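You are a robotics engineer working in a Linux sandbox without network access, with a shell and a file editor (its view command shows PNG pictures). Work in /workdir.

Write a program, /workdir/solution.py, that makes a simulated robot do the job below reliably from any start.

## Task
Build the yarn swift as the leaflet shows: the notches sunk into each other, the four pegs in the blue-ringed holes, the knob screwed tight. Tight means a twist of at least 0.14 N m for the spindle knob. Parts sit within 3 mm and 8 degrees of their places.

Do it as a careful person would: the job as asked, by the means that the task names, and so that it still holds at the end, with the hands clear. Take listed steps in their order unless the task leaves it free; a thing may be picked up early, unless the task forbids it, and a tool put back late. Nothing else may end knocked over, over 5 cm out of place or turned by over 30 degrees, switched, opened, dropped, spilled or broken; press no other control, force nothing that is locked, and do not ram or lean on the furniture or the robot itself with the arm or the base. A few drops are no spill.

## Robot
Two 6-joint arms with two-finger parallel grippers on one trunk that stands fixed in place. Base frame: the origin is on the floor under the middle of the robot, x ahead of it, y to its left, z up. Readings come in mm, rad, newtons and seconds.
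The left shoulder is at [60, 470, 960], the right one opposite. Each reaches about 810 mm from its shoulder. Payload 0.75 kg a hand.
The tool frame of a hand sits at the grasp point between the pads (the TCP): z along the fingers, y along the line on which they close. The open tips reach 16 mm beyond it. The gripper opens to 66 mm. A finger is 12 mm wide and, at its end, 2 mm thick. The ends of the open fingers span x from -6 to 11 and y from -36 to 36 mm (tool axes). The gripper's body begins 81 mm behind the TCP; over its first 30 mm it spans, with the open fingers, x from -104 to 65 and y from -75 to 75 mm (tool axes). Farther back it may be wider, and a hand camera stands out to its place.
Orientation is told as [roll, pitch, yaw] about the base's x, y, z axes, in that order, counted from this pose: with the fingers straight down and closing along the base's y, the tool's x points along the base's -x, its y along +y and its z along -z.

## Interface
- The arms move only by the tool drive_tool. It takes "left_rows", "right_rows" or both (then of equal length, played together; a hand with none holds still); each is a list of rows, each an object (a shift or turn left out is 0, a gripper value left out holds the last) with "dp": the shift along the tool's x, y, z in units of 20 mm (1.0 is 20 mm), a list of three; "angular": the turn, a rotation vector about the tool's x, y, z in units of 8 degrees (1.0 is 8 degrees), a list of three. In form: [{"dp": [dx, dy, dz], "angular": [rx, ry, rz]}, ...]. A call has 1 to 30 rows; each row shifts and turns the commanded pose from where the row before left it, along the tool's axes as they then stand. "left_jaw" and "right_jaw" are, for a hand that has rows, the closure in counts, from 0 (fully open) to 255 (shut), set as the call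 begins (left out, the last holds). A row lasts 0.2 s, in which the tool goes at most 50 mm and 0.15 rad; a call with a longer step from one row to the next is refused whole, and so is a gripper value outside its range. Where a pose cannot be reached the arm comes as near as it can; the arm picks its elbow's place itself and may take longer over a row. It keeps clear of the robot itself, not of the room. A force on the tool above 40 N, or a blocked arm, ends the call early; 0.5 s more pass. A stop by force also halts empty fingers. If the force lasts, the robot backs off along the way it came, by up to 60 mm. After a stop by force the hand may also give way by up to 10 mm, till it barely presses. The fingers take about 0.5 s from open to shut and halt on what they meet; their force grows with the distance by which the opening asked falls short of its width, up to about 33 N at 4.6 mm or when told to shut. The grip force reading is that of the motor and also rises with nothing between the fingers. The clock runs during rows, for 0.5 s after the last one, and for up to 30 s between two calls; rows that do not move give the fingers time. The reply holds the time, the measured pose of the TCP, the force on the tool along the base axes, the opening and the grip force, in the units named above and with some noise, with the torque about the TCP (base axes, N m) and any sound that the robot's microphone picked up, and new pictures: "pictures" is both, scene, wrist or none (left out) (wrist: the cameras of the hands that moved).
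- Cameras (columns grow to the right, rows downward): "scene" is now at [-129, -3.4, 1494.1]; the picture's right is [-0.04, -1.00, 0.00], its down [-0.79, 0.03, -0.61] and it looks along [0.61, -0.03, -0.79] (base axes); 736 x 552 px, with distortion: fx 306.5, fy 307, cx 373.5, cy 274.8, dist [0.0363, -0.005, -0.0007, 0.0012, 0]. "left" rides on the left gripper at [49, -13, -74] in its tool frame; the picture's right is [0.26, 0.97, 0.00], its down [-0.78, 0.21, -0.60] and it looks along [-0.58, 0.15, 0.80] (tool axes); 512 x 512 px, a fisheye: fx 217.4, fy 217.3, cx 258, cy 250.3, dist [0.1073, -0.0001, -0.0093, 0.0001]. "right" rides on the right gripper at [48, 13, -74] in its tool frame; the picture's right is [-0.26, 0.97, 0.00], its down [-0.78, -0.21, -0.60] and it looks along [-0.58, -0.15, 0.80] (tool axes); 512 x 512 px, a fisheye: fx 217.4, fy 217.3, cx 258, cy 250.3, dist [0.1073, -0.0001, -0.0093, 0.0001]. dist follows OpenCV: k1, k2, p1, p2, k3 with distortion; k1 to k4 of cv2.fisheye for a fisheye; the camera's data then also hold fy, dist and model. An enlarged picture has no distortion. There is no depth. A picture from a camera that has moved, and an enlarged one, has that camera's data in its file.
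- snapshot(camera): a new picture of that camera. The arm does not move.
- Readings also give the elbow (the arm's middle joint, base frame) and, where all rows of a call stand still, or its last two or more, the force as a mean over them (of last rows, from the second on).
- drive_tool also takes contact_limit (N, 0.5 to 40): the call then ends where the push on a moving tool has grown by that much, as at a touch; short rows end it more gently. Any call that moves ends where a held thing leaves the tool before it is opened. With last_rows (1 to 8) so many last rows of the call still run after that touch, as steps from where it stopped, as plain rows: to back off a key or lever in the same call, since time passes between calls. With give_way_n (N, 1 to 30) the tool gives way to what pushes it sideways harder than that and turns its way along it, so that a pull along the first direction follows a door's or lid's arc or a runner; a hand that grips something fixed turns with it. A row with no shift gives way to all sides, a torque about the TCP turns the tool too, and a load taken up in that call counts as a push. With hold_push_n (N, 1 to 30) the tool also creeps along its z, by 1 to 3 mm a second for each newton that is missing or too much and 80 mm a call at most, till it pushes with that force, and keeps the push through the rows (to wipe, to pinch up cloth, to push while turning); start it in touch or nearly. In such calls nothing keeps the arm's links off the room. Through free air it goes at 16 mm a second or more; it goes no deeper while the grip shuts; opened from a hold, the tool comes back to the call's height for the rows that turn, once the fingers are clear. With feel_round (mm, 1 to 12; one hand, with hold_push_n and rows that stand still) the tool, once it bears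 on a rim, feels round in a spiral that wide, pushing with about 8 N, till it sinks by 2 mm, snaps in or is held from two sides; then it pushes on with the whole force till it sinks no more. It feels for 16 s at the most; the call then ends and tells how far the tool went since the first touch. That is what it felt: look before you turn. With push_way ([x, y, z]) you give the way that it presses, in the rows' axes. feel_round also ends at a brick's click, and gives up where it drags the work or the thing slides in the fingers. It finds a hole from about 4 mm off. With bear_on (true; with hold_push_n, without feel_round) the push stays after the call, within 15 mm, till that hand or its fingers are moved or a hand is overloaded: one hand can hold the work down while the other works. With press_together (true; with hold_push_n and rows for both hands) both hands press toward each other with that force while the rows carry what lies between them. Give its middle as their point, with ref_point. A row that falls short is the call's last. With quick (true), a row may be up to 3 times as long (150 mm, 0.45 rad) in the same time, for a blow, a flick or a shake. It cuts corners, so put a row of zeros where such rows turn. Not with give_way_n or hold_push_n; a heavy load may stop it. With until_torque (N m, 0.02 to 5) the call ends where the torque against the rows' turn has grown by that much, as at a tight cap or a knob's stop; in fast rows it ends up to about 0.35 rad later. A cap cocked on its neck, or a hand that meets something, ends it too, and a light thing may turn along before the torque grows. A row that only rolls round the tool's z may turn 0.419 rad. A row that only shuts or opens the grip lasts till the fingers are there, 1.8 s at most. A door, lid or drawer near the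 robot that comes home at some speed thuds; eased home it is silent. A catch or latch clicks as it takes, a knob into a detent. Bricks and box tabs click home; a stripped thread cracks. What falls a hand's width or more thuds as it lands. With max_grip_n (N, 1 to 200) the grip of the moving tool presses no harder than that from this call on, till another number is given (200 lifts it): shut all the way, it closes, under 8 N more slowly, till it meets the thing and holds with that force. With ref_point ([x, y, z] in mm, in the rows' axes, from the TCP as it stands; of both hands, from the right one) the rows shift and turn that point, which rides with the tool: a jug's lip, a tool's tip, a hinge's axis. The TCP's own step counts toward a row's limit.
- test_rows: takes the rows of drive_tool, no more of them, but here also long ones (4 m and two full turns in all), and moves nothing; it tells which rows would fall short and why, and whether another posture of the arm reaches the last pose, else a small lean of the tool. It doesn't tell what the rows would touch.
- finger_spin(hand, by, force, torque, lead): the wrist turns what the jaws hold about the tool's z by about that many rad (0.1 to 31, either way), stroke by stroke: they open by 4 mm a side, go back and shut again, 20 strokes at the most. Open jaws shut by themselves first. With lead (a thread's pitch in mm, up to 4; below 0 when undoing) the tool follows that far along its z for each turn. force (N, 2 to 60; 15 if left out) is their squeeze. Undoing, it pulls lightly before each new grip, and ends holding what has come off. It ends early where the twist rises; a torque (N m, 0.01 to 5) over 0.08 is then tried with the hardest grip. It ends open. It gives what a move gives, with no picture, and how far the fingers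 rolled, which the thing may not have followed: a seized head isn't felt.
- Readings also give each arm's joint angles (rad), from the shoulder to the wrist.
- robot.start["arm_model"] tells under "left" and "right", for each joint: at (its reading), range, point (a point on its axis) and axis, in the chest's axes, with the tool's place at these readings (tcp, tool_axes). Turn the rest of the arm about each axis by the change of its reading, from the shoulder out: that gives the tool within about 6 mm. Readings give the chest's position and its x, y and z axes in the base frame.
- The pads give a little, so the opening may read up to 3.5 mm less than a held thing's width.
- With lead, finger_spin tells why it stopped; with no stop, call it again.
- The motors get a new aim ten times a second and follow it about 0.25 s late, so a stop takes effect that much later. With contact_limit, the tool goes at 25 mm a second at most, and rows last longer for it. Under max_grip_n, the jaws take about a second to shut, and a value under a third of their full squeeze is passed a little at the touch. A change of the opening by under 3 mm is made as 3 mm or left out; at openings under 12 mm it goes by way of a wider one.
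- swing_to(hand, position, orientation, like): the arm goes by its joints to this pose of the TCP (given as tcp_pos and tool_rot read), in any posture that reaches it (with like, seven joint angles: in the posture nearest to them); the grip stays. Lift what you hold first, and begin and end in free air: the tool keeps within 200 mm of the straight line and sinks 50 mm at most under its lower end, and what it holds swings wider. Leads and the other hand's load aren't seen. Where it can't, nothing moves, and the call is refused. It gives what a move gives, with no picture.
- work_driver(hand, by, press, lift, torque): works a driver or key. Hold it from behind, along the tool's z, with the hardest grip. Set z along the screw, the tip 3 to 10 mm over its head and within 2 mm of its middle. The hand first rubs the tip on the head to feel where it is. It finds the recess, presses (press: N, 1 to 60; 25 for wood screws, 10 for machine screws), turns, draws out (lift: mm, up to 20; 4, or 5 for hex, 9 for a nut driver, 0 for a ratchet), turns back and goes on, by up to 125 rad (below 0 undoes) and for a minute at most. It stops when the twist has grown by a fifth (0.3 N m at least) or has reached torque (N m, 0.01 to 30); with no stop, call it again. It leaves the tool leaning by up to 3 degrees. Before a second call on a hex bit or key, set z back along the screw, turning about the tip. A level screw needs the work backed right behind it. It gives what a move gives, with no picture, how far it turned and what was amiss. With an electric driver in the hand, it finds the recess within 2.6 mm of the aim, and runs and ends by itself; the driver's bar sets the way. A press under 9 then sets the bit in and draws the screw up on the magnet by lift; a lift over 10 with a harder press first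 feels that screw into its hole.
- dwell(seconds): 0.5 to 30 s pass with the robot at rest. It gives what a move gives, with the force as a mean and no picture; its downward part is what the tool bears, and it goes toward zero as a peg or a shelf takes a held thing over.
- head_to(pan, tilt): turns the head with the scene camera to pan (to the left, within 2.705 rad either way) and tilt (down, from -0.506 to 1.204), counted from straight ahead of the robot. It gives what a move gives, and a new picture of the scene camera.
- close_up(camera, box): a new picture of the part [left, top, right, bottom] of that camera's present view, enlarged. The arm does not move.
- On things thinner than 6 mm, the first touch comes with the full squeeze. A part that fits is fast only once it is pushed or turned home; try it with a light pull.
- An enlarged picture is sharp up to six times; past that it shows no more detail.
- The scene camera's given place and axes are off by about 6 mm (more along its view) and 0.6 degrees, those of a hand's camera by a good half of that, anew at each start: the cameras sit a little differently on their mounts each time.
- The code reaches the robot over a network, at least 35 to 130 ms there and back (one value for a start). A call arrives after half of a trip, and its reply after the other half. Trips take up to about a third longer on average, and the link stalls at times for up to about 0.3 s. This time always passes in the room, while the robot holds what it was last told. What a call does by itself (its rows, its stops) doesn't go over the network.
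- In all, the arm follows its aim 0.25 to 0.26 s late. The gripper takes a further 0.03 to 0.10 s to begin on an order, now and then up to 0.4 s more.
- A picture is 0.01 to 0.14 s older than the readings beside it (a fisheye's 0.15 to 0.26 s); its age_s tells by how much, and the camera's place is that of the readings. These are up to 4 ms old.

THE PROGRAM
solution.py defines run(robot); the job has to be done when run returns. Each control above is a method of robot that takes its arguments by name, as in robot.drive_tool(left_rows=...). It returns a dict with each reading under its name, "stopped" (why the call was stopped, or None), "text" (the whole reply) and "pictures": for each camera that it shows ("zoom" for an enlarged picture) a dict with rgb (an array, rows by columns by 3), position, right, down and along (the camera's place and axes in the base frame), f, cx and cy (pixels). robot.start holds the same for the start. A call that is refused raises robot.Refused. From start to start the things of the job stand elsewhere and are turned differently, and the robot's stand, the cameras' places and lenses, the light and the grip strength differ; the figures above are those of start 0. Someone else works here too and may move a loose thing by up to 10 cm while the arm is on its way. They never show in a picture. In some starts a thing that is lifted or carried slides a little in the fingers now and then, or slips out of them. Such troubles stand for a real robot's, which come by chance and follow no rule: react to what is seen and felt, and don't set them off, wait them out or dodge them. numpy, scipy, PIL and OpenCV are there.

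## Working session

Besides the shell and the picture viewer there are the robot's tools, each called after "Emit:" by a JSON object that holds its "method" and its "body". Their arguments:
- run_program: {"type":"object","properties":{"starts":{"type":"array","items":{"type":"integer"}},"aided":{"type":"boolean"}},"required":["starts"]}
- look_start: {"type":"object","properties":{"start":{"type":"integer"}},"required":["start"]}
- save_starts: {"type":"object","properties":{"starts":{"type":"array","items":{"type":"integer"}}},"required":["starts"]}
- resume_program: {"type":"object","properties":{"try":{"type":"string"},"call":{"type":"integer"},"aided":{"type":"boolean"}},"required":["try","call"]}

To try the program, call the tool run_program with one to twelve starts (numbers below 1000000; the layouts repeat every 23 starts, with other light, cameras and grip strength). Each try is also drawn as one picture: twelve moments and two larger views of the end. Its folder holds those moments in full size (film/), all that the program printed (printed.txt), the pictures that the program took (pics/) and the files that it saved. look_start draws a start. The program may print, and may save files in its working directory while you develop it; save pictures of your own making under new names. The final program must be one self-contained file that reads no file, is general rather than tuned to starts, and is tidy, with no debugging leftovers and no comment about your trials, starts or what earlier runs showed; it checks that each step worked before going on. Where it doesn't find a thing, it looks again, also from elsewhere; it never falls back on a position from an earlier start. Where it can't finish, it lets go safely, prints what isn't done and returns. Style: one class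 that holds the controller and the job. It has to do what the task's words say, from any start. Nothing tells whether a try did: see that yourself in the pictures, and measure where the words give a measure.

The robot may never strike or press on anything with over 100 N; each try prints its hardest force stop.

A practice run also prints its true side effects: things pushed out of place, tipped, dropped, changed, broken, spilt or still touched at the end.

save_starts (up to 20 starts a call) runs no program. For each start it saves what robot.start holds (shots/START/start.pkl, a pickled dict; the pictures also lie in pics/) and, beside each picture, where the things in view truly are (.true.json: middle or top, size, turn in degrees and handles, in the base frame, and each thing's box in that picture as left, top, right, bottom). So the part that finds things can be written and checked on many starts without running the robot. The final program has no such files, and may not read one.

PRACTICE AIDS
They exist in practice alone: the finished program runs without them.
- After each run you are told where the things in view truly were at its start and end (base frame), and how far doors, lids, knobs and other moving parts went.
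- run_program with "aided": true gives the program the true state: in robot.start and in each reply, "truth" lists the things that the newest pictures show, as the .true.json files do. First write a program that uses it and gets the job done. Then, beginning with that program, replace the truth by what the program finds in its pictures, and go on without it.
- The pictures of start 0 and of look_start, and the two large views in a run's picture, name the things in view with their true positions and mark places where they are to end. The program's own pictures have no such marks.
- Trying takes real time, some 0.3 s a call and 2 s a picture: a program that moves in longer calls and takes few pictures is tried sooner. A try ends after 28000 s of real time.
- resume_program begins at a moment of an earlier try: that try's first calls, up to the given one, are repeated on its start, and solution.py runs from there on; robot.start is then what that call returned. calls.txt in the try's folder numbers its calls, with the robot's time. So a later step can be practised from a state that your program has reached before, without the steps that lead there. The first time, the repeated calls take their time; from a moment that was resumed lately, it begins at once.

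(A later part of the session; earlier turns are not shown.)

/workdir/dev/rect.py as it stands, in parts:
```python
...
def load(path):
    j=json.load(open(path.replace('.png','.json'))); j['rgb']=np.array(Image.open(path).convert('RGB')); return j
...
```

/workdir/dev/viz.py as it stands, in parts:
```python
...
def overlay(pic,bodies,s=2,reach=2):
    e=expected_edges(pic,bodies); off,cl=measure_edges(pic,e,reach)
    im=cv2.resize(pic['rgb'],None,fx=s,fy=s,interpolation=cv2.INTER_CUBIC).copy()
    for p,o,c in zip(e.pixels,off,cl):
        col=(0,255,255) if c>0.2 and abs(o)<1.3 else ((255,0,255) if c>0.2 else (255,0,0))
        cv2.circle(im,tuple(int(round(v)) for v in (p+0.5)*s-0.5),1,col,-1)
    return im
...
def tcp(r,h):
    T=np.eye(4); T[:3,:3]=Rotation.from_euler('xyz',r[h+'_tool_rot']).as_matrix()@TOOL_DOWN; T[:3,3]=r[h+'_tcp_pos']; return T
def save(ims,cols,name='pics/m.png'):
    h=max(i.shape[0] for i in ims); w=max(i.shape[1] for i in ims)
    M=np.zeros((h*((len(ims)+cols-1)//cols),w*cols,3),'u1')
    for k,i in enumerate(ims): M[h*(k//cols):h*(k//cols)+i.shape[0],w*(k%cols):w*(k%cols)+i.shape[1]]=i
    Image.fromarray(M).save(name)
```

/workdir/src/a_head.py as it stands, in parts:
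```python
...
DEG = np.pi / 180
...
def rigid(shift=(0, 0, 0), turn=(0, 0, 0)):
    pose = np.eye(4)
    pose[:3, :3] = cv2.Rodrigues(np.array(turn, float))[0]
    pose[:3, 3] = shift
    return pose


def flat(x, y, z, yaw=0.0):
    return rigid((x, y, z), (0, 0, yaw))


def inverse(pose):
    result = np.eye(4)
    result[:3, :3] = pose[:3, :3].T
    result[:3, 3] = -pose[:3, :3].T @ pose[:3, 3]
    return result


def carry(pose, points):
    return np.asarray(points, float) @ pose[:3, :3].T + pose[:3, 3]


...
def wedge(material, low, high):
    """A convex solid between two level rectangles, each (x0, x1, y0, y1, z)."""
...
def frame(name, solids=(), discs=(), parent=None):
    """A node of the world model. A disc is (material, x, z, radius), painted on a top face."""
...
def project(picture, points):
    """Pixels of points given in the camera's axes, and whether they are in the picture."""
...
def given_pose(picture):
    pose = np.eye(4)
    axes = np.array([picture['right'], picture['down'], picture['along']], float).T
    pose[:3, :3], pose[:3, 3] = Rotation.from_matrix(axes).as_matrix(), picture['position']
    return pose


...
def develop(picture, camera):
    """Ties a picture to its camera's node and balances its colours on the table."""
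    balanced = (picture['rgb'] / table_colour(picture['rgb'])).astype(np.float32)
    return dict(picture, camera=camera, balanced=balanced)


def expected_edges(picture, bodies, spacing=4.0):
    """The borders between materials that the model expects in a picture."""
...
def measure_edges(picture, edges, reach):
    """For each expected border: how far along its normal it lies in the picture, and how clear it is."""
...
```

View /workdir/pics/m.png

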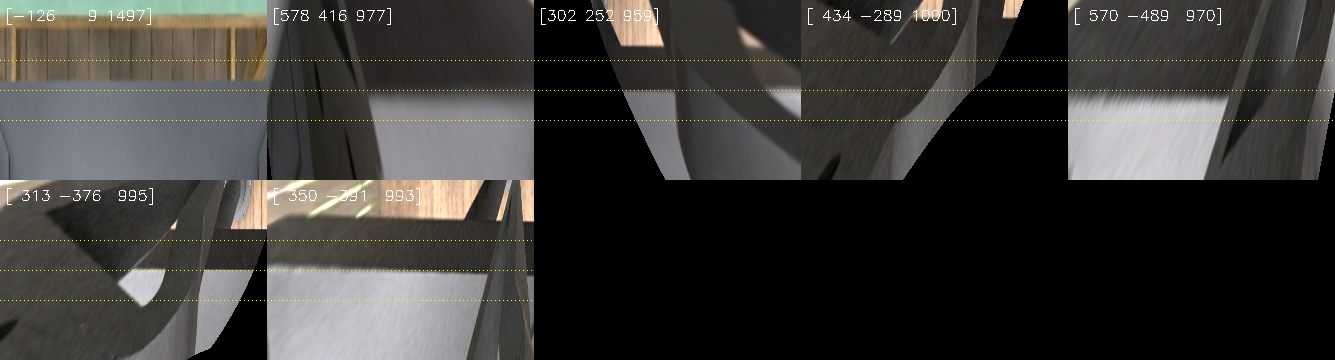

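Emit:
{"method": "run_program", "body": {"starts": [0]}}

```text
start 0: the program ran to its end; ended at 30 s after 24 calls; force stops 0; side effects: none; picture: runs/010_start0/film.png
truly, at the start (base frame, mm): long swift foot middle [569.0, -20.0, 785.0], turned 106.0 degrees; short swift foot middle [376.0, 194.0, 750.0], turned 92.0 degrees; tall spacer middle [464.0, -234.0, 755.0], turned -120.0 degrees; lower swift arm middle [567.0, 456.0, 749.0], turned 180.0 degrees; upper swift arm middle [583.0, 361.0, 749.0], turned -13.0 degrees; nylon washer middle [458.0, 30.0, 745.0], turned 166.0 degrees; skein peg middle [637.0, -230.0, 802.0], turned -104.0 degrees; skein peg middle [626.0, -271.0, 802.0], turned -104.0 degrees; skein peg middle [616.0, -313.0, 802.0], turned -104.0 degrees; skein peg middle [605.0, -355.0, 802.0], turned -104.0 degrees; yarn guide post middle [595.0, -397.0, 810.0], turned -104.0 degrees; spindle knob middle [491.0, -369.0, 751.0], turned -67.0 degrees
truly, at the end (base frame, mm): long swift foot middle [569.0, -20.0, 785.0], turned 106.0 degrees; short swift foot middle [376.0, 194.0, 750.0], turned 92.0 degrees; tall spacer middle [464.0, -234.0, 755.0], turned -120.0 degrees; lower swift arm middle [567.0, 456.0, 749.0], turned 180.0 degrees; upper swift arm middle [583.0, 361.0, 749.0], turned -13.0 degrees; nylon washer middle [458.0, 30.0, 745.0], turned 166.0 degrees; skein peg middle [637.0, -230.0, 802.0], turned -104.0 degrees; skein peg middle [626.0, -271.0, 802.0], turned -104.0 degrees; skein peg middle [616.0, -313.0, 802.0], turned -104.0 degrees; skein peg middle [605.0, -355.0, 802.0], turned -104.0 degrees; yarn guide post middle [595.0, -397.0, 810.0], turned -104.0 degrees; spindle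 knob middle [491.0, -369.0, 751.0], turned -67.0 degrees; peg block middle [616.0, -313.0, 752.0], turned -104.0 degrees; swift leaflet middle [813.0, -27.0, 873.0], turned -97.0 degrees
66.0
39.9
17.2
66.0
39.9
17.2
left hand would fall short: row 3, 4 (row 3: the arm can't take that pose from this posture; short by 52.0 mm and 0.401 rad; another posture of the arm reaches the last pose)
right hand would fall short: row 2 (row 2: the arm can't take that pose from this posture; short by 5.0 mm and 0.035 rad; no clear posture reaches the last pose from here; it does with the tool turned by [-0.192, 0.192, 0.0] rad about the base axes)
```

```bash
cd /workdir; ls runs/010_start0/pics/*zoom.png | wc -l; python3 - <<'EOF'
import sys; sys.path.insert(0,'dev')
from viz import *
import pickle
L=pickle.load(open('runs/010_start0/log.pkl','rb'))['log']
ims=[(255*(l['pic']['rgb']/255.)**0.6).astype('u1') for l in L]
save([ims[i] for i in (0,1,2,3,6,7)],3)
EOF
```

```text
8
```

View /workdir/pics/m.png

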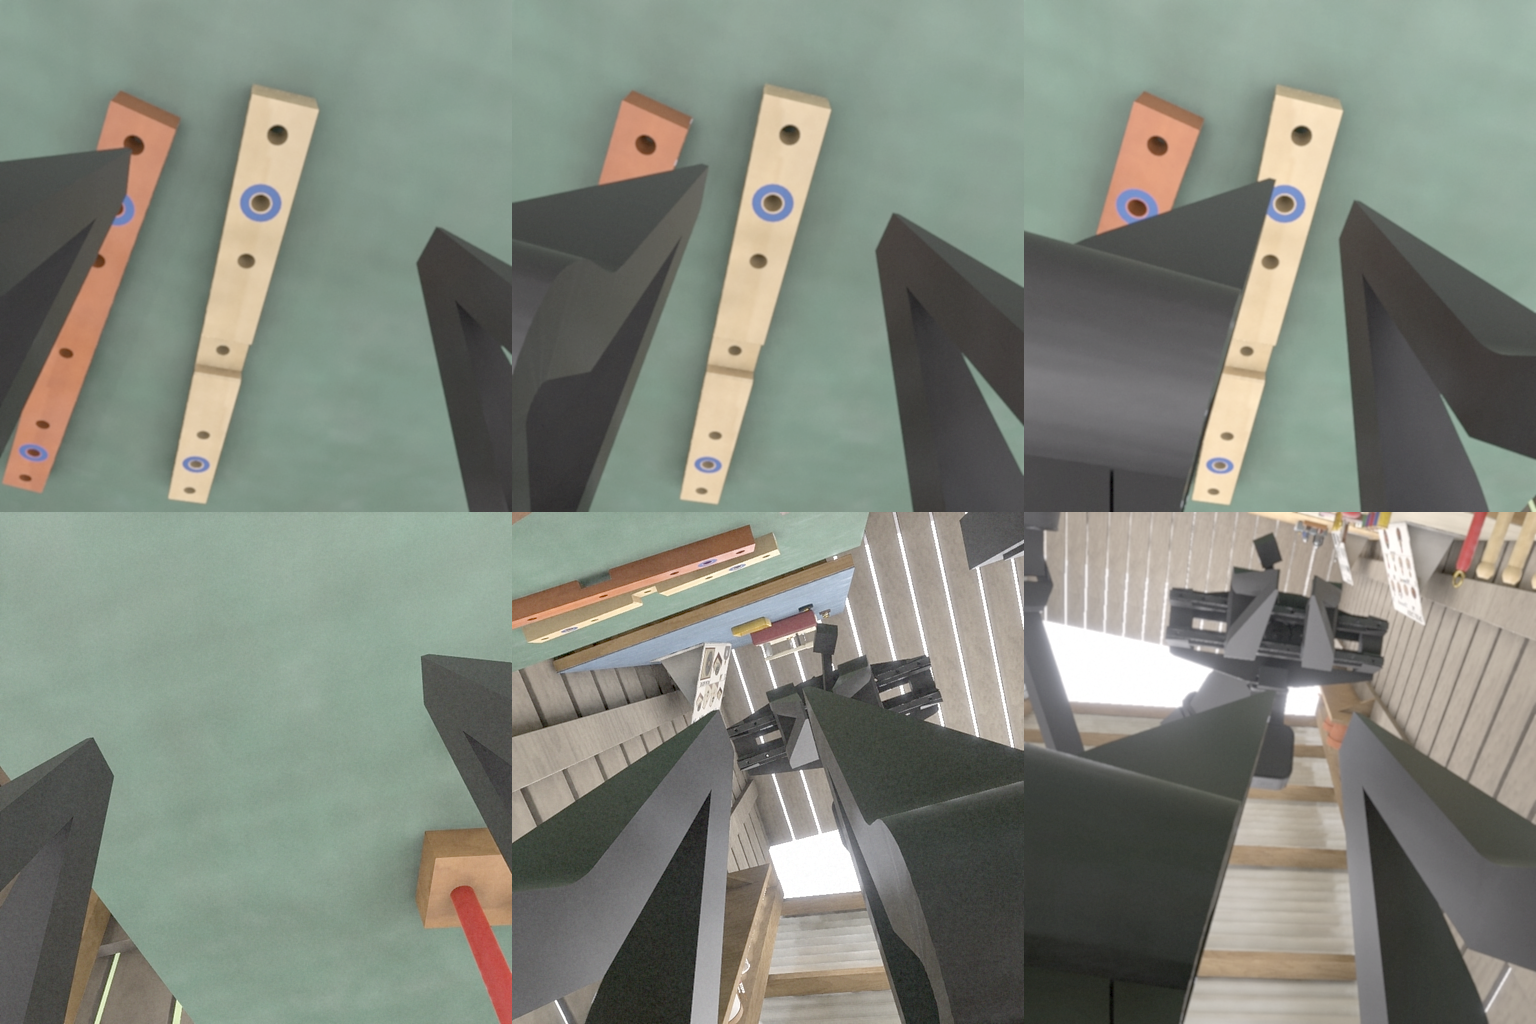

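```bash
cd /workdir; cat > dev/t7.py <<'EOF'
from viz import *
import pickle
from scipy.optimize import least_squares, minimize
L=pickle.load(open('runs/010_start0/log.pkl','rb'))['log'][:6]
MOUNT={'left':rigid((1.84,-4.46,-5.41),np.array([-.06,.09,.02])*DEG),'right':rigid((-.16,-.09,.46),np.array([.14,-.26,.02])*DEG)}
def mount(l): return MOUNT[l['cam']]@inverse(tcp(l['r'],l['cam']))@given_pose(l['pic'])
obs={'near':[(0,-1,129,149),(0,1,437,228),(1,-1,195,165),(1,1,381,214),(2,-1,249,179),(2,1,331,201)],'far':[(0,-1,128,185),(0,1,417,262),(1,1,364,250),(2,1,315,238)],
 'rnear':[(3,-1,93,226),(3,1,424,143)],'rfar':[(3,-1,113,265),(3,1,424,190)]}
for k,o in obs.items():
    def f(p): return np.concatenate([project(L[i]['pic'],carry(inverse(mount(L[i])),[p[0],s*(p[1]+L[i]['r'][L[i]['cam']+'_finger_gap']/2),p[2]]))[0]-(u,v) for i,s,u,v in o])
    r=least_squares(lambda p:np.r_[f(p),0.01*p[1] if k[0]!='r' else 10*p[1]],[0,0,16]); print(k,r.x,r.fun)
def build(p,l):
    hand=frame('h'); hand.pose=flat(0,0,900)@np.diag([-1,1,-1,1.]); c=frame('c',parent=hand); c.pose=mount(l); fs=[]
    for side in (1,-1):
        lv=lambda x0,x1,i,o,z:(x0,x1,*sorted((side*i,side*o)),z)
        f=frame('f',[wedge('finger',lv(p[0],p[1],0,p[2],-10),lv(p[3],p[4],0,p[5],p[6])),wedge('unknown',lv(-32,45,-1,42,-81),lv(p[0]-1,p[1]+1,-1,p[2]+2,-10))],parent=hand)
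        f.pose=rigid((0,side*(l['r'][l['cam']+'_finger_gap']/2+p[7]),0)); fs.append(f)
    return c,fs
pics=[develop(l['pic'],None) for l in L]
def cost(p,reach):
    tot=[]
    for l,pic in zip(L,pics):
        c,fs=build(p,l); pic['camera']=c; e=expected_edges(pic,fs); o,cl=measure_edges(pic,e,reach); tot.append(np.where(cl>0.2,np.log1p((o/2)**2),np.log1p((reach/2)**2)))
    return np.concatenate(tot).mean()
p=np.array([-9,20,14,-4,6,1.5,16,0.])
for reach in (20,6):
    r=minimize(cost,p,args=(reach,),method='Nelder-Mead',options=dict(maxfev=500,initial_simplex=np.vstack([p,p+np.eye(8)*(2 if reach>10 else .7)]))); p=r.x; print(p,r.fun)
ims=[]
for l,pic in zip(L,pics):
    c,fs=build(p,l); pic['camera']=c; ims.append(overlay(pic,fs,0.8))
save(ims,3)
EOF
python3 dev/t7.py
```

```text
near [ 9.23 -0.08 13.72] [-2.59  1.64 -0.13 -2.17 -0.82  1.84  0.57 -1.76  1.04  1.05 -0.7  -1.5  -0.  ]
far [ 1.09 -0.98 12.24] [-2.62  7.3   1.23 -2.51  0.27 -3.   -0.64 -2.77 -0.01]
rnear [ 8.03  0.22 14.89] [-3.27  0.03 -6.2   1.93  2.22]
rfar [-1.8   0.11 14.92] [-1.9  -1.05 -2.97  1.95  1.08]
[-7.94 18.72 14.17 -3.01  7.33  0.03 16.54  0.76] 0.7619352924660002
[-7.87 18.77 13.76 -2.78  7.33 -0.01 16.87  0.75] 0.7165411417847222
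```

View /workdir/pics/m.png

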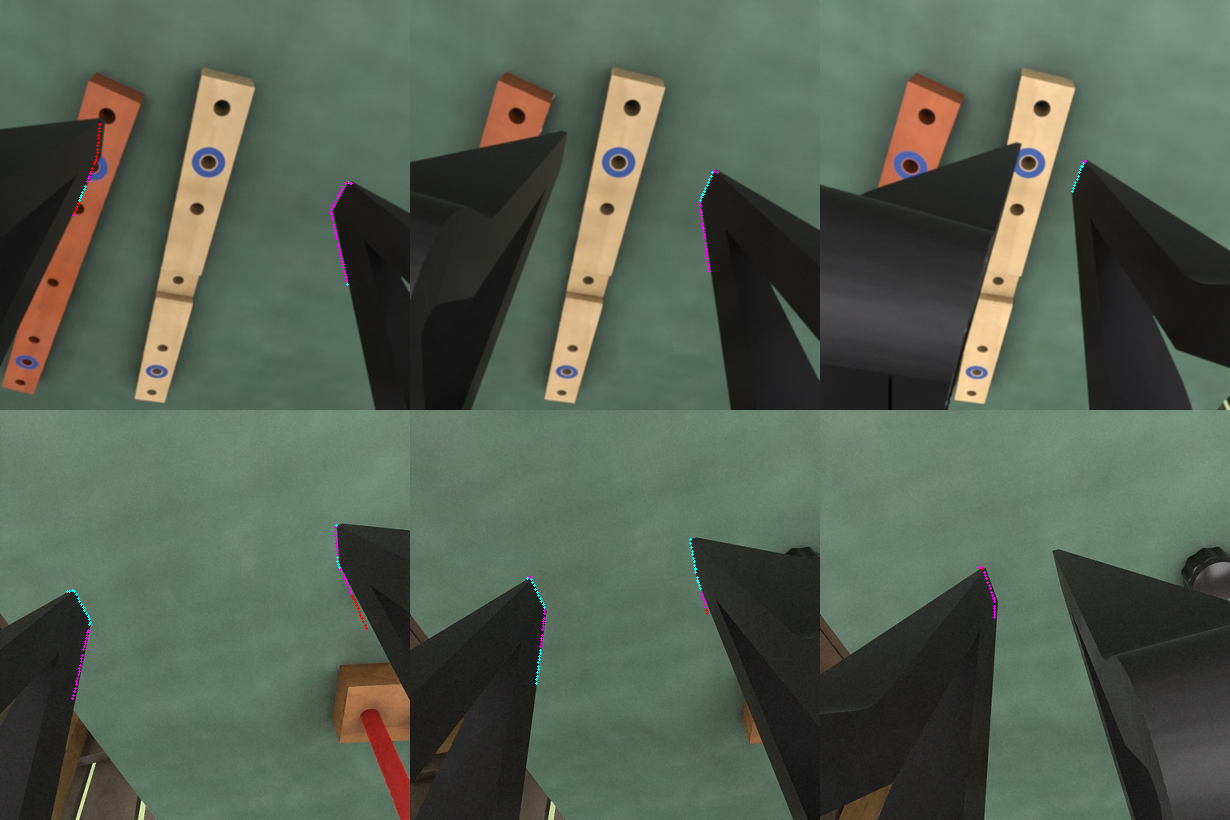

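```bash
cd /workdir && ls && ls src dev runs && cat src/a_head.py
```

```text
dev
pics
runs
shots
solution.py
src
start0
dev:
base.py
cal.pkl
col.py
mont.py
rect.py
t1.py
t2.py
t3.py
t4.py
t5.py
t6.py
t7.py
viz.py

runs:
002_start0
003_start0
004_start0
005_start0
005_start10
005_start3
006_start2
007_start2
008_start9
010_start0

src:
a_head.py
"""Builds the yarn swift of the leaflet with two soft arms and three cameras.

Lengths are in mm, angles in rad, poses are 4 x 4 matrices.
"""
import itertools
from types import SimpleNamespace

import cv2
import numpy as np
from scipy.spatial.transform import Rotation

DEG = np.pi / 180
UP = np.array([0.0, 0.0, 1.0])
TOOL_DOWN = np.diag([-1.0, 1.0, -1.0])
JOINTS = [0, 1, 3, 4, 5, 6]
SIDES = {'left': 1, 'right': -1}
TABLE = 740.0

# Look of each material against the table: log red/green, log blue/green, log green.
LOOKS = {
    'table': (0.0, 0.0, 0.0), 'walnut': (0.66, 0.02, -0.45), 'beech': (0.42, -0.14, 0.5),
    'cherry': (0.95, -0.2, -0.1), 'blue': (0.1, 0.55, -0.1), 'nylon': (0.32, 0.17, 0.55),
    'black': (0.28, 0.2, -1.1), 'red': (1.7, 0.1, -1.1), 'peg': (0.48, -0.35, 0.1),
    'block': (0.78, -0.4, -0.25), 'hole': (0.5, 0.0, -1.3), 'steel': (0.3, 0.15, 0.4),
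    'finger': (0.28, 0.2, -1.2), 'unknown': (0.0, 0.0, 0.0),
}
MATERIAL = {name: number for number, name in enumerate(LOOKS)}
LOOK = np.array(list(LOOKS.values()))


# ---------------------------------------------------------------- rigid motions

def rigid(shift=(0, 0, 0), turn=(0, 0, 0)):
    pose = np.eye(4)
    pose[:3, :3] = cv2.Rodrigues(np.array(turn, float))[0]
    pose[:3, 3] = shift
    return pose


def flat(x, y, z, yaw=0.0):
    return rigid((x, y, z), (0, 0, yaw))


def inverse(pose):
    result = np.eye(4)
    result[:3, :3] = pose[:3, :3].T
    result[:3, 3] = -pose[:3, :3].T @ pose[:3, 3]
    return result


def carry(pose, points):
    return np.asarray(points, float) @ pose[:3, :3].T + pose[:3, 3]


def turn_of(matrix):
    return Rotation.from_matrix(matrix[:3, :3]).as_rotvec()


def twist_of(pose):
    return np.r_[pose[:3, 3], turn_of(pose)]


def yaw_of(pose):
    return np.arctan2(pose[1, 0], pose[0, 0])


def wrap(angle, period=2 * np.pi):
    return (angle + period / 2) % period - period / 2


def unit(vectors):
    return vectors / (np.linalg.norm(vectors, axis=-1, keepdims=True) + 1e-12)


def moved(pose, shift):
    return rigid(shift) @ pose


def tool_pose(position, heading, lean=0.0):
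    """A tool whose camera is on the side opposite to heading; its fingers lean toward heading."""
    pose = flat(*position, heading) @ rigid(turn=(0, -lean, 0))
    pose[:3, :3] = pose[:3, :3] @ TOOL_DOWN
    return pose


# ---------------------------------------------------------------- shapes

def line_samples(start, end, spacing=1.0):
    count = max(1, int(np.linalg.norm(end - start) / spacing))
    points = start + np.outer((np.arange(count) + 0.5) / count, end - start)
    return np.hstack([points, np.tile((end - start) / count, (count, 1))])


def circle_samples(centre, radius, first=(1, 0, 0), second=(0, 1, 0)):
    count = max(24, int(8 * radius))
    angles = np.arange(count)[:, None] * 2 * np.pi / count
    out = np.cos(angles) * first + np.sin(angles) * second
    along = np.cos(angles) * second - np.sin(angles) * first
    return np.hstack([centre + radius * out, along * radius * 2 * np.pi / count])


def wedge(material, low, high):
    """A convex solid between two level rectangles, each (x0, x1, y0, y1, z)."""
    rings = [np.array([[x0, y0, z], [x1, y0, z], [x1, y1, z], [x0, y1, z]], float)
             for x0, x1, y0, y1, z in (low, high)]
    planes = [[0, 0, -1, -low[4]], [0, 0, 1, high[4]]]
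    edges = []
    for k in range(4):
        a, b, c, d = rings[0][k], rings[0][(k + 1) % 4], rings[1][k], rings[1][(k + 1) % 4]
        normal = unit(np.cross(b - a, c - a))
        planes.append([*normal, normal @ a])
        edges += [line_samples(a, b), line_samples(c, d), line_samples(a, c)]
    return SimpleNamespace(kind='wedge', material=MATERIAL[material], planes=np.array(planes, float),
                           edges=np.vstack(edges), corners=np.vstack(rings))


def box(material, x0, x1, y0, y1, z0, z1):
    return wedge(material, (x0, x1, y0, y1, z0), (x0, x1, y0, y1, z1))


def rod(material, radius, z0, z1):
    edges = np.vstack([circle_samples((0, 0, z), radius) for z in (z0, z1)])
    return SimpleNamespace(kind='rod', material=MATERIAL[material], radius=radius, z0=z0, z1=z1,
                           planes=np.array([[0, 0, -1, -z0], [0, 0, 1, z1]], float), edges=edges,
                           corners=np.array([[-radius, -radius, z0], [radius, radius, z1]]))


def ball(material, radius, z):
    return SimpleNamespace(kind='ball', material=MATERIAL[material], radius=radius,
                           centre=np.array([0.0, 0.0, z]), planes=np.zeros((0, 4)), edges=np.zeros((0, 6)),
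                           corners=np.array([[-radius, -radius, z - radius], [radius, radius, z + radius]]))


def notched_bar(material, x0, x1, width, height, notch_up):
    half, gap = width / 2, width / 2 + 0.5
    whole, cut = ((0, height / 2), (height / 2, height))[::1 if notch_up else -1]
    return [box(material, x0, x1, -half, half, *whole), box(material, x0, -gap, -half, half, *cut),
            box(material, gap, x1, -half, half, *cut)]


def frame(name, solids=(), discs=(), parent=None):
    """A node of the world model. A disc is (material, x, z, radius), painted on a top face."""
    edges = [solid.edges for solid in solids] + [circle_samples((x, 0, z), r) for _, x, z, r in discs]
    corners = np.vstack([solid.corners for solid in solids] or [np.zeros((1, 3))])
    return SimpleNamespace(name=name, solids=solids, discs=discs, parent=parent, pose=np.eye(4),
                           edges=np.vstack(edges or [np.zeros((0, 6))]),
                           low=corners.min(0), high=corners.max(0))


def lineage(node):
    return [] if node is None else [node] + lineage(node.parent)


def world(node):
    return np.eye(4) if node is None else world(node.parent) @ node.pose


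def attach(node, parent):
    node.pose, node.parent = inverse(world(parent)) @ world(node), parent


RING_RADIUS = 110.0
POST_RADIUS = 182.0
SPINDLE_TOP = 90.0
BLOCK_PITCH = 43.0


def kit():
    """The parts, each with its origin in the middle of its underside, on its own axis."""
    def arm_discs(material, middle):
        discs = [('hole', 0, middle, 4.4)]
        for side in (1, -1):
            discs += [('blue', side * RING_RADIUS, 18, 10.3), (material, side * RING_RADIUS, 18, 5.9)]
            discs += [('hole', side * x, 18, 4.8) for x in (75, RING_RADIUS, 145)]
        return discs

    spindle = [rod('unknown', 4, 10, 78), rod('steel', 3, 78, SPINDLE_TOP - 0.5)]
    parts = [
        frame('long foot', notched_bar('walnut', -120, 200, 36, 20, True) + spindle,
              [('hole', POST_RADIUS, 20, 4.8)]),
        frame('short foot', notched_bar('walnut', -120, 120, 36, 20, False), [('hole', 0, 20, 4.4)]),
        frame('spacer', [rod('walnut', 17, 0, 30)], [('hole', 0, 30, 4.4)]),
        frame('lower arm', notched_bar('beech', -160, 160, 30, 18, True), arm_discs('beech', 9)),
        frame('upper arm', notched_bar('cherry', -160, 160, 30, 18, False), arm_discs('cherry', 18)),
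        frame('washer', [rod('nylon', 16, 0, 10)], [('hole', 0, 10, 4.4)]),
        frame('knob', [rod('black', 15.3, 0, 14), rod('black', 14.5, 14, 19.5)]),
        frame('block', [box('block', -105, 105, -30, 30, 0, 24)]),
        frame('post', [rod('red', 4.4, 0, 16), rod('red', 7, 16, 104), ball('unknown', 10, 114)]),
    ]
    parts += [frame(f'peg {k}', [rod('peg', 4.4, 0, 16), rod('peg', 7, 16, 96), ball('peg', 8.5, 100.5)])
              for k in range(1, 5)]
    return {part.name: part for part in parts}


def finger(side):
    """One finger in tool axes, with its inner face at y = 0."""
    def level(x0, x1, inner, outer, z):
        return (x0, x1, *sorted((side * inner, side * outer)), z)

    return frame('finger', [wedge('finger', level(-12, 12, 0, 14, -14), level(-4, 4, 0, 2, 16)),
                            wedge('unknown', level(-32, 32, -1, 42, -81), level(-13, 13, -1, 16, -14))])


# ---------------------------------------------------------------- rays and pictures

def enter_solid(solid, origin, rays):
    """How far along each ray the solid begins (inf on a miss)."""
    near, far = np.zeros(len(rays)), np.full(len(rays), np.inf)
    if len(solid.planes):
        slope = rays @ solid.planes[:, :3].T
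        slope[np.abs(slope) < 1e-9] = 1e-9
        cut = (solid.planes[:, 3] - solid.planes[:, :3] @ origin) / slope
        near = np.maximum(near, np.where(slope < 0, cut, 0).max(1))
        far = np.where(slope > 0, cut, np.inf).min(1)
    if solid.kind != 'wedge':
        start, way = (origin[:2], rays[:, :2]) if solid.kind == 'rod' else (origin - solid.centre, rays)
        a, b = (way ** 2).sum(1) + 1e-12, way @ start
        square = b * b - a * (start @ start - solid.radius ** 2)
        root = np.sqrt(np.maximum(square, 0))
        near = np.where(square > 0, np.maximum(near, (-b - root) / a), np.inf)
        far = np.minimum(far, (root - b) / a)
    return np.where((near < far) & (near > 0), near, np.inf)


def trace(bodies, origin, rays):
    """Distance, material and body number of the first thing on each ray; -1 is the table."""
    depth = np.where(rays[:, 2] < -0.05, (TABLE - 0.5 - origin[2]) / np.minimum(rays[:, 2], -0.05), 1e5)
    material = np.where(depth < 1e5, MATERIAL['table'], MATERIAL['unknown'])
    owner = np.full(len(rays), -1)
    depth = depth + 1e5
    for number, body in enumerate(bodies):
        back = inverse(world(body))
        start, ways = carry(back, origin), rays @ back[:3, :3].T + 1e-12
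        a, b = (body.low - start) / ways, (body.high - start) / ways
        rows = np.flatnonzero(np.minimum(a, b).max(1) <= np.maximum(a, b).min(1))
        if not len(rows):
            continue
        for solid in body.solids:
            near = enter_solid(solid, start, ways[rows])
            first = near < depth[rows]
            depth[rows[first]], material[rows[first]], owner[rows[first]] = near[first], solid.material, number
        rows = rows[owner[rows] == number]
        hits = start + ways[rows] * depth[rows, None]
        for paint, x, z, radius in body.discs:
            inside = (np.abs(hits[:, 2] - z) < 0.01) & (np.hypot(hits[:, 0] - x, hits[:, 1]) < radius)
            material[rows[inside]] = MATERIAL[paint]
    return depth, material, owner


def outline_samples(body, eye):
    """Points and steps along every line that can bound the body, seen from eye (body axes)."""
    samples = [body.edges]
    for solid in body.solids:
        if solid.kind == 'rod' and np.hypot(*eye[:2]) > solid.radius:
            spread = np.arccos(solid.radius / np.hypot(*eye[:2]))
            for angle in np.arctan2(eye[1], eye[0]) + np.array([spread, -spread]):
                foot = solid.radius * np.array([np.cos(angle), np.sin(angle), 0])
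                samples.append(line_samples(foot + solid.z0 * UP, foot + solid.z1 * UP))
        elif solid.kind == 'ball':
            way = eye - solid.centre
            share = min(0.9, solid.radius ** 2 / (way @ way))
            first = unit(np.cross(way, (1, 0.01, 0.02)))
            samples.append(circle_samples(solid.centre + share * way, solid.radius * np.sqrt(1 - share),
                                          first, np.cross(unit(way), first)))
    return np.vstack(samples)


def project(picture, points):
    """Pixels of points given in the camera's axes, and whether they are in the picture."""
    x, y, z = points[..., 0], points[..., 1], points[..., 2]
    if picture.get('model') == 'fisheye':
        off = np.hypot(x, y) + 1e-9
        angle = np.arctan2(off, z)
        scale = angle * np.polyval(np.r_[picture['dist'][::-1], 1], angle ** 2) / off
        u, v, seen = x * scale, y * scale, angle < 62 * DEG
    else:
        seen = z > 1
        u, v = x / np.maximum(z, 1), y / np.maximum(z, 1)
        if picture.get('model') == 'radial':
            k1, k2, p1, p2, k3 = picture['dist']
            square = np.minimum(u * u + v * v, 4)
            scale = 1 + square * (k1 + square * (k2 + square * k3))
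            u, v = (u * scale + 2 * p1 * u * v + p2 * (square + 2 * u * u),
                    v * scale + p1 * (square + 2 * v * v) + 2 * p2 * u * v)
    u, v = picture['f'] * u + picture['cx'], picture.get('fy', picture['f']) * v + picture['cy']
    height, width = picture['rgb'].shape[:2]
    return np.stack([u, v], -1), seen & (u > 3) & (u < width - 4) & (v > 3) & (v < height - 4)


def given_pose(picture):
    pose = np.eye(4)
    axes = np.array([picture['right'], picture['down'], picture['along']], float).T
    pose[:3, :3], pose[:3, 3] = Rotation.from_matrix(axes).as_matrix(), picture['position']
    return pose


def sample(image, pixels):
    grid = np.asarray(pixels, np.float32).reshape(-1, 2)
    padded = np.resize(grid, ((len(grid) // 1024 + 1) * 1024, 2)).reshape(-1, 1024, 2)
    values = cv2.remap(image, padded, None, cv2.INTER_LINEAR, borderMode=cv2.BORDER_REPLICATE)
    return values.reshape(padded.size // 2, -1)[:len(grid)].reshape(*np.shape(pixels)[:-1], *image.shape[2:])


def table_colour(rgb):
    pixels = rgb[::3, ::3].reshape(-1, 3).astype(float)
    green = (pixels[:, 1] > 1.1 * pixels[:, 0] + 4) & (pixels[:, 1] > 1.02 * pixels[:, 2])
    return np.median(pixels[green], 0) if green.mean() > 0.02 else np.array([85.0, 120.0, 100.0])


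def looks_of(balanced):
    logs = np.log(balanced + 0.08) - np.log(1.08)
    return np.stack([logs[..., 0] - logs[..., 1], logs[..., 2] - logs[..., 1], logs[..., 1]], -1)


def develop(picture, camera):
    """Ties a picture to its camera's node and balances its colours on the table."""
    balanced = (picture['rgb'] / table_colour(picture['rgb'])).astype(np.float32)
    return dict(picture, camera=camera, balanced=balanced)


def expected_edges(picture, bodies, spacing=4.0):
    """The borders between materials that the model expects in a picture."""
    eye_pose = world(picture['camera'])
    eye, back = eye_pose[:3, 3], inverse(eye_pose)
    found = []
    for number, body in enumerate(bodies):
        pose = world(body)
        local = outline_samples(body, carry(inverse(pose), eye))
        points, steps = carry(pose, local[:, :3]), local[:, 3:] @ pose[:3, :3].T
        pixels, seen = project(picture, carry(back, points))
        length = np.linalg.norm(project(picture, carry(back, points + steps))[0] - pixels, axis=1)
        keep = seen & (np.diff(np.cumsum(length * seen) // spacing, prepend=0) > 0)
        found.append(np.column_stack([local[keep, :3], points[keep], steps[keep], np.full(keep.sum(), number)]))
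    found = np.vstack(found)
    points, owner = found[:, 3:6], found[:, 9].astype(int)
    distance = np.linalg.norm(points - eye, axis=1)
    across = unit(np.cross(found[:, 6:9], points - eye)) * 0.05
    rays = unit(np.vstack([points - across, points + across]) - eye)
    depth, material, hit = (v.reshape(2, -1) for v in trace(bodies, eye, rays))
    keep = (material[0] != material[1]) & (material != MATERIAL['unknown']).all(0)
    keep &= ((hit == owner) & (np.abs(depth - distance) < 1.5)).any(0) & (depth > distance - 1.5).all(0)
    pixels = project(picture, carry(back, points[keep]))[0]
    along = unit(project(picture, carry(back, (points + 0.1 * found[:, 6:9])[keep]))[0] - pixels)
    normal = along[:, ::-1] * (1, -1)
    beside = project(picture, carry(back, (points + across)[keep]))[0] - pixels
    normal *= np.sign((normal * beside).sum(1))[:, None]
    before, after = material[:, keep]
    contrast = LOOK[after] - LOOK[before]
    weighted = contrast * (1, 0.7, 0.2)
    size = (weighted * contrast).sum(1)
    probe = weighted / np.maximum(size, 1e-6)[:, None]
    for shaded, sign in ((after, -1), (before, 1)):
        probe[shaded == MATERIAL['hole']] = (0, 0, sign)
    useful = size > 0.03
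    return SimpleNamespace(local=found[keep, :3][useful], owner=owner[keep][useful], pixels=pixels[useful],
                           normal=normal[useful], probe=probe[useful], before=before[useful], after=after[useful])


def measure_edges(picture, edges, reach):
    """For each expected border: how far along its normal it lies in the picture, and how clear it is."""
    steps = np.arange(-reach - 3, reach + 3.1, 0.5)
    along = edges.normal[:, None, ::-1] * (1, -1)
    line = edges.pixels[:, None] + steps[:, None] * edges.normal[:, None]
    colour = sum(sample(picture['balanced'], line + k * along) for k in (-1, 0, 1)) / 3
    look = (looks_of(colour) * edges.probe[:, None]).sum(2)
    rise = (look[:, 9:-3] - look[:, 3:-9])
    best = (rise * np.exp(-0.5 * (steps[6:-6] / (1.2 * reach)) ** 2)).argmax(1)
    rows = np.arange(len(best))[:, None]
    window = colour[rows, best[:, None] + np.arange(13)]
    change = window[:, 10] - window[:, 2]
    share = (window * change[:, None]).sum(2)
    slope = np.maximum(np.diff(share, axis=1)[:, 2:10], 0) ** 2 + 1e-12
    fine = (slope * np.arange(-1.75, 1.8, 0.5)).sum(1) / slope.sum(1)
    return steps[6 + best] + fine, rise[rows[:, 0], best]


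def placed(edges, bodies):
    poses = np.array([world(body) for body in bodies])[edges.owner]
    return np.einsum('nij,nj->ni', poses[:, :3, :3], edges.local) + poses[:, :3, 3]


def fit(pictures, bodies, free, reaches=(8, 4, 2), priors=None):
    """Moves the nodes in free, [(node, six sigmas in its own axes)], till the model matches the pictures.

    Returns per body how many borders were expected and how many were found where they belong,
    and the covariance of the nodes' poses."""
    sigma = np.concatenate([sigmas for _, sigmas in free]) + 1e-7
    priors = priors or [node.pose.copy() for node, _ in free]
    for reach in reaches:
        views = []
        for picture in pictures:
            edges = expected_edges(picture, bodies)
            offset, clarity = measure_edges(picture, edges, reach)
            views.append((picture, edges, offset, clarity > 0.2))
        for scale in (reach, reach / 2, max(reach / 4, 0.6), max(reach / 4, 0.6)):
            matrix = np.eye(len(sigma))
            vector = -np.concatenate([twist_of(inverse(prior) @ node.pose)
                                      for prior, (node, _) in zip(priors, free)]) / sigma
            counts = np.zeros((len(bodies), 2))
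            for picture, edges, offset, clear in views:
                points, back = placed(edges, bodies), inverse(world(picture['camera']))
                shifted = points + np.vstack([np.zeros(3), 0.01 * np.eye(3)])[:, None]
                across = ((project(picture, carry(back, shifted))[0] - edges.pixels) * edges.normal).sum(2)
                miss, gradient = offset - across[0], (across[1:] - across[0]).T / 0.01
                columns = []
                for node, _ in free:
                    follows = np.array([any(node is n for n in lineage(body)) for body in bodies], float)
                    follows -= any(node is n for n in lineage(picture['camera']))
                    pose = world(node)
                    turned = gradient @ pose[:3, :3] * follows[edges.owner, None]
                    columns += [turned, np.cross(carry(inverse(pose), points), turned)]
                jacobian = np.hstack(columns) * sigma
                weight = clear / (1 + (miss / scale) ** 2) ** 2 / scale ** 2 * 0.36
                matrix += jacobian.T @ (jacobian * weight[:, None])
                vector += jacobian.T @ (weight * miss)
                np.add.at(counts, edges.owner, np.column_stack([np.ones(len(miss)), clear & (np.abs(miss) < 1.3)]))
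            step = np.linalg.solve(matrix, vector) * sigma
            for (node, _), change in zip(free, step.reshape(-1, 6)):
                node.pose = node.pose @ rigid(change[:3], change[3:])
    tally = {body.name: count for body, count in zip(bodies, counts)}
    return tally, np.linalg.inv(matrix) * np.outer(sigma, sigma)


def search(picture, bodies, node, poses, width=3.0):
    """Gives the node that pose, of those offered, under which the picture's borders match best."""
    edges = expected_edges(picture, bodies, 7.0)
    points, start = placed(edges, bodies), world(node)
    is_camera = any(node is n for n in lineage(picture['camera']))
    follows = np.array([any(node is n for n in lineage(body)) != is_camera for body in bodies])[edges.owner]
    if not follows.any():
        return 0.0
    points, normal, probe = points[follows], edges.normal[follows] * width, edges.probe[follows]
    changes = world(node.parent) @ np.array(poses) @ inverse(start)
    changes = inverse(world(picture['camera'])) @ (np.linalg.inv(changes) if is_camera else changes)
    look = cv2.GaussianBlur(looks_of(picture['balanced']).astype(np.float32), (0, 0), width / 2)
    scores = []
    for batch in np.array_split(changes, len(changes) * len(points) // 200000 + 1):
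        pixels, seen = project(picture, np.einsum('kij,nj->kni', batch[:, :3, :3], points) + batch[:, None, :3, 3])
        rise = ((sample(look, pixels + normal) - sample(look, pixels - normal)) * probe).sum(2)
        scores.append((np.clip(rise, -0.6, 0.6) * seen).mean(1))
    scores = np.concatenate(scores)
    node.pose = np.array(poses[scores.argmax()])
    return scores.max() / 0.6


def spread(pose, *ranges):
    """Poses around this one, on a grid of (reach, step) for each of its own six coordinates."""
    axes = [np.arange(-round(r[0] / r[1]), round(r[0] / r[1]) + 1) * r[1] if r else [0] for r in ranges]
    return [pose @ rigid(change[:3], change[3:]) for change in itertools.product(*axes)]
```

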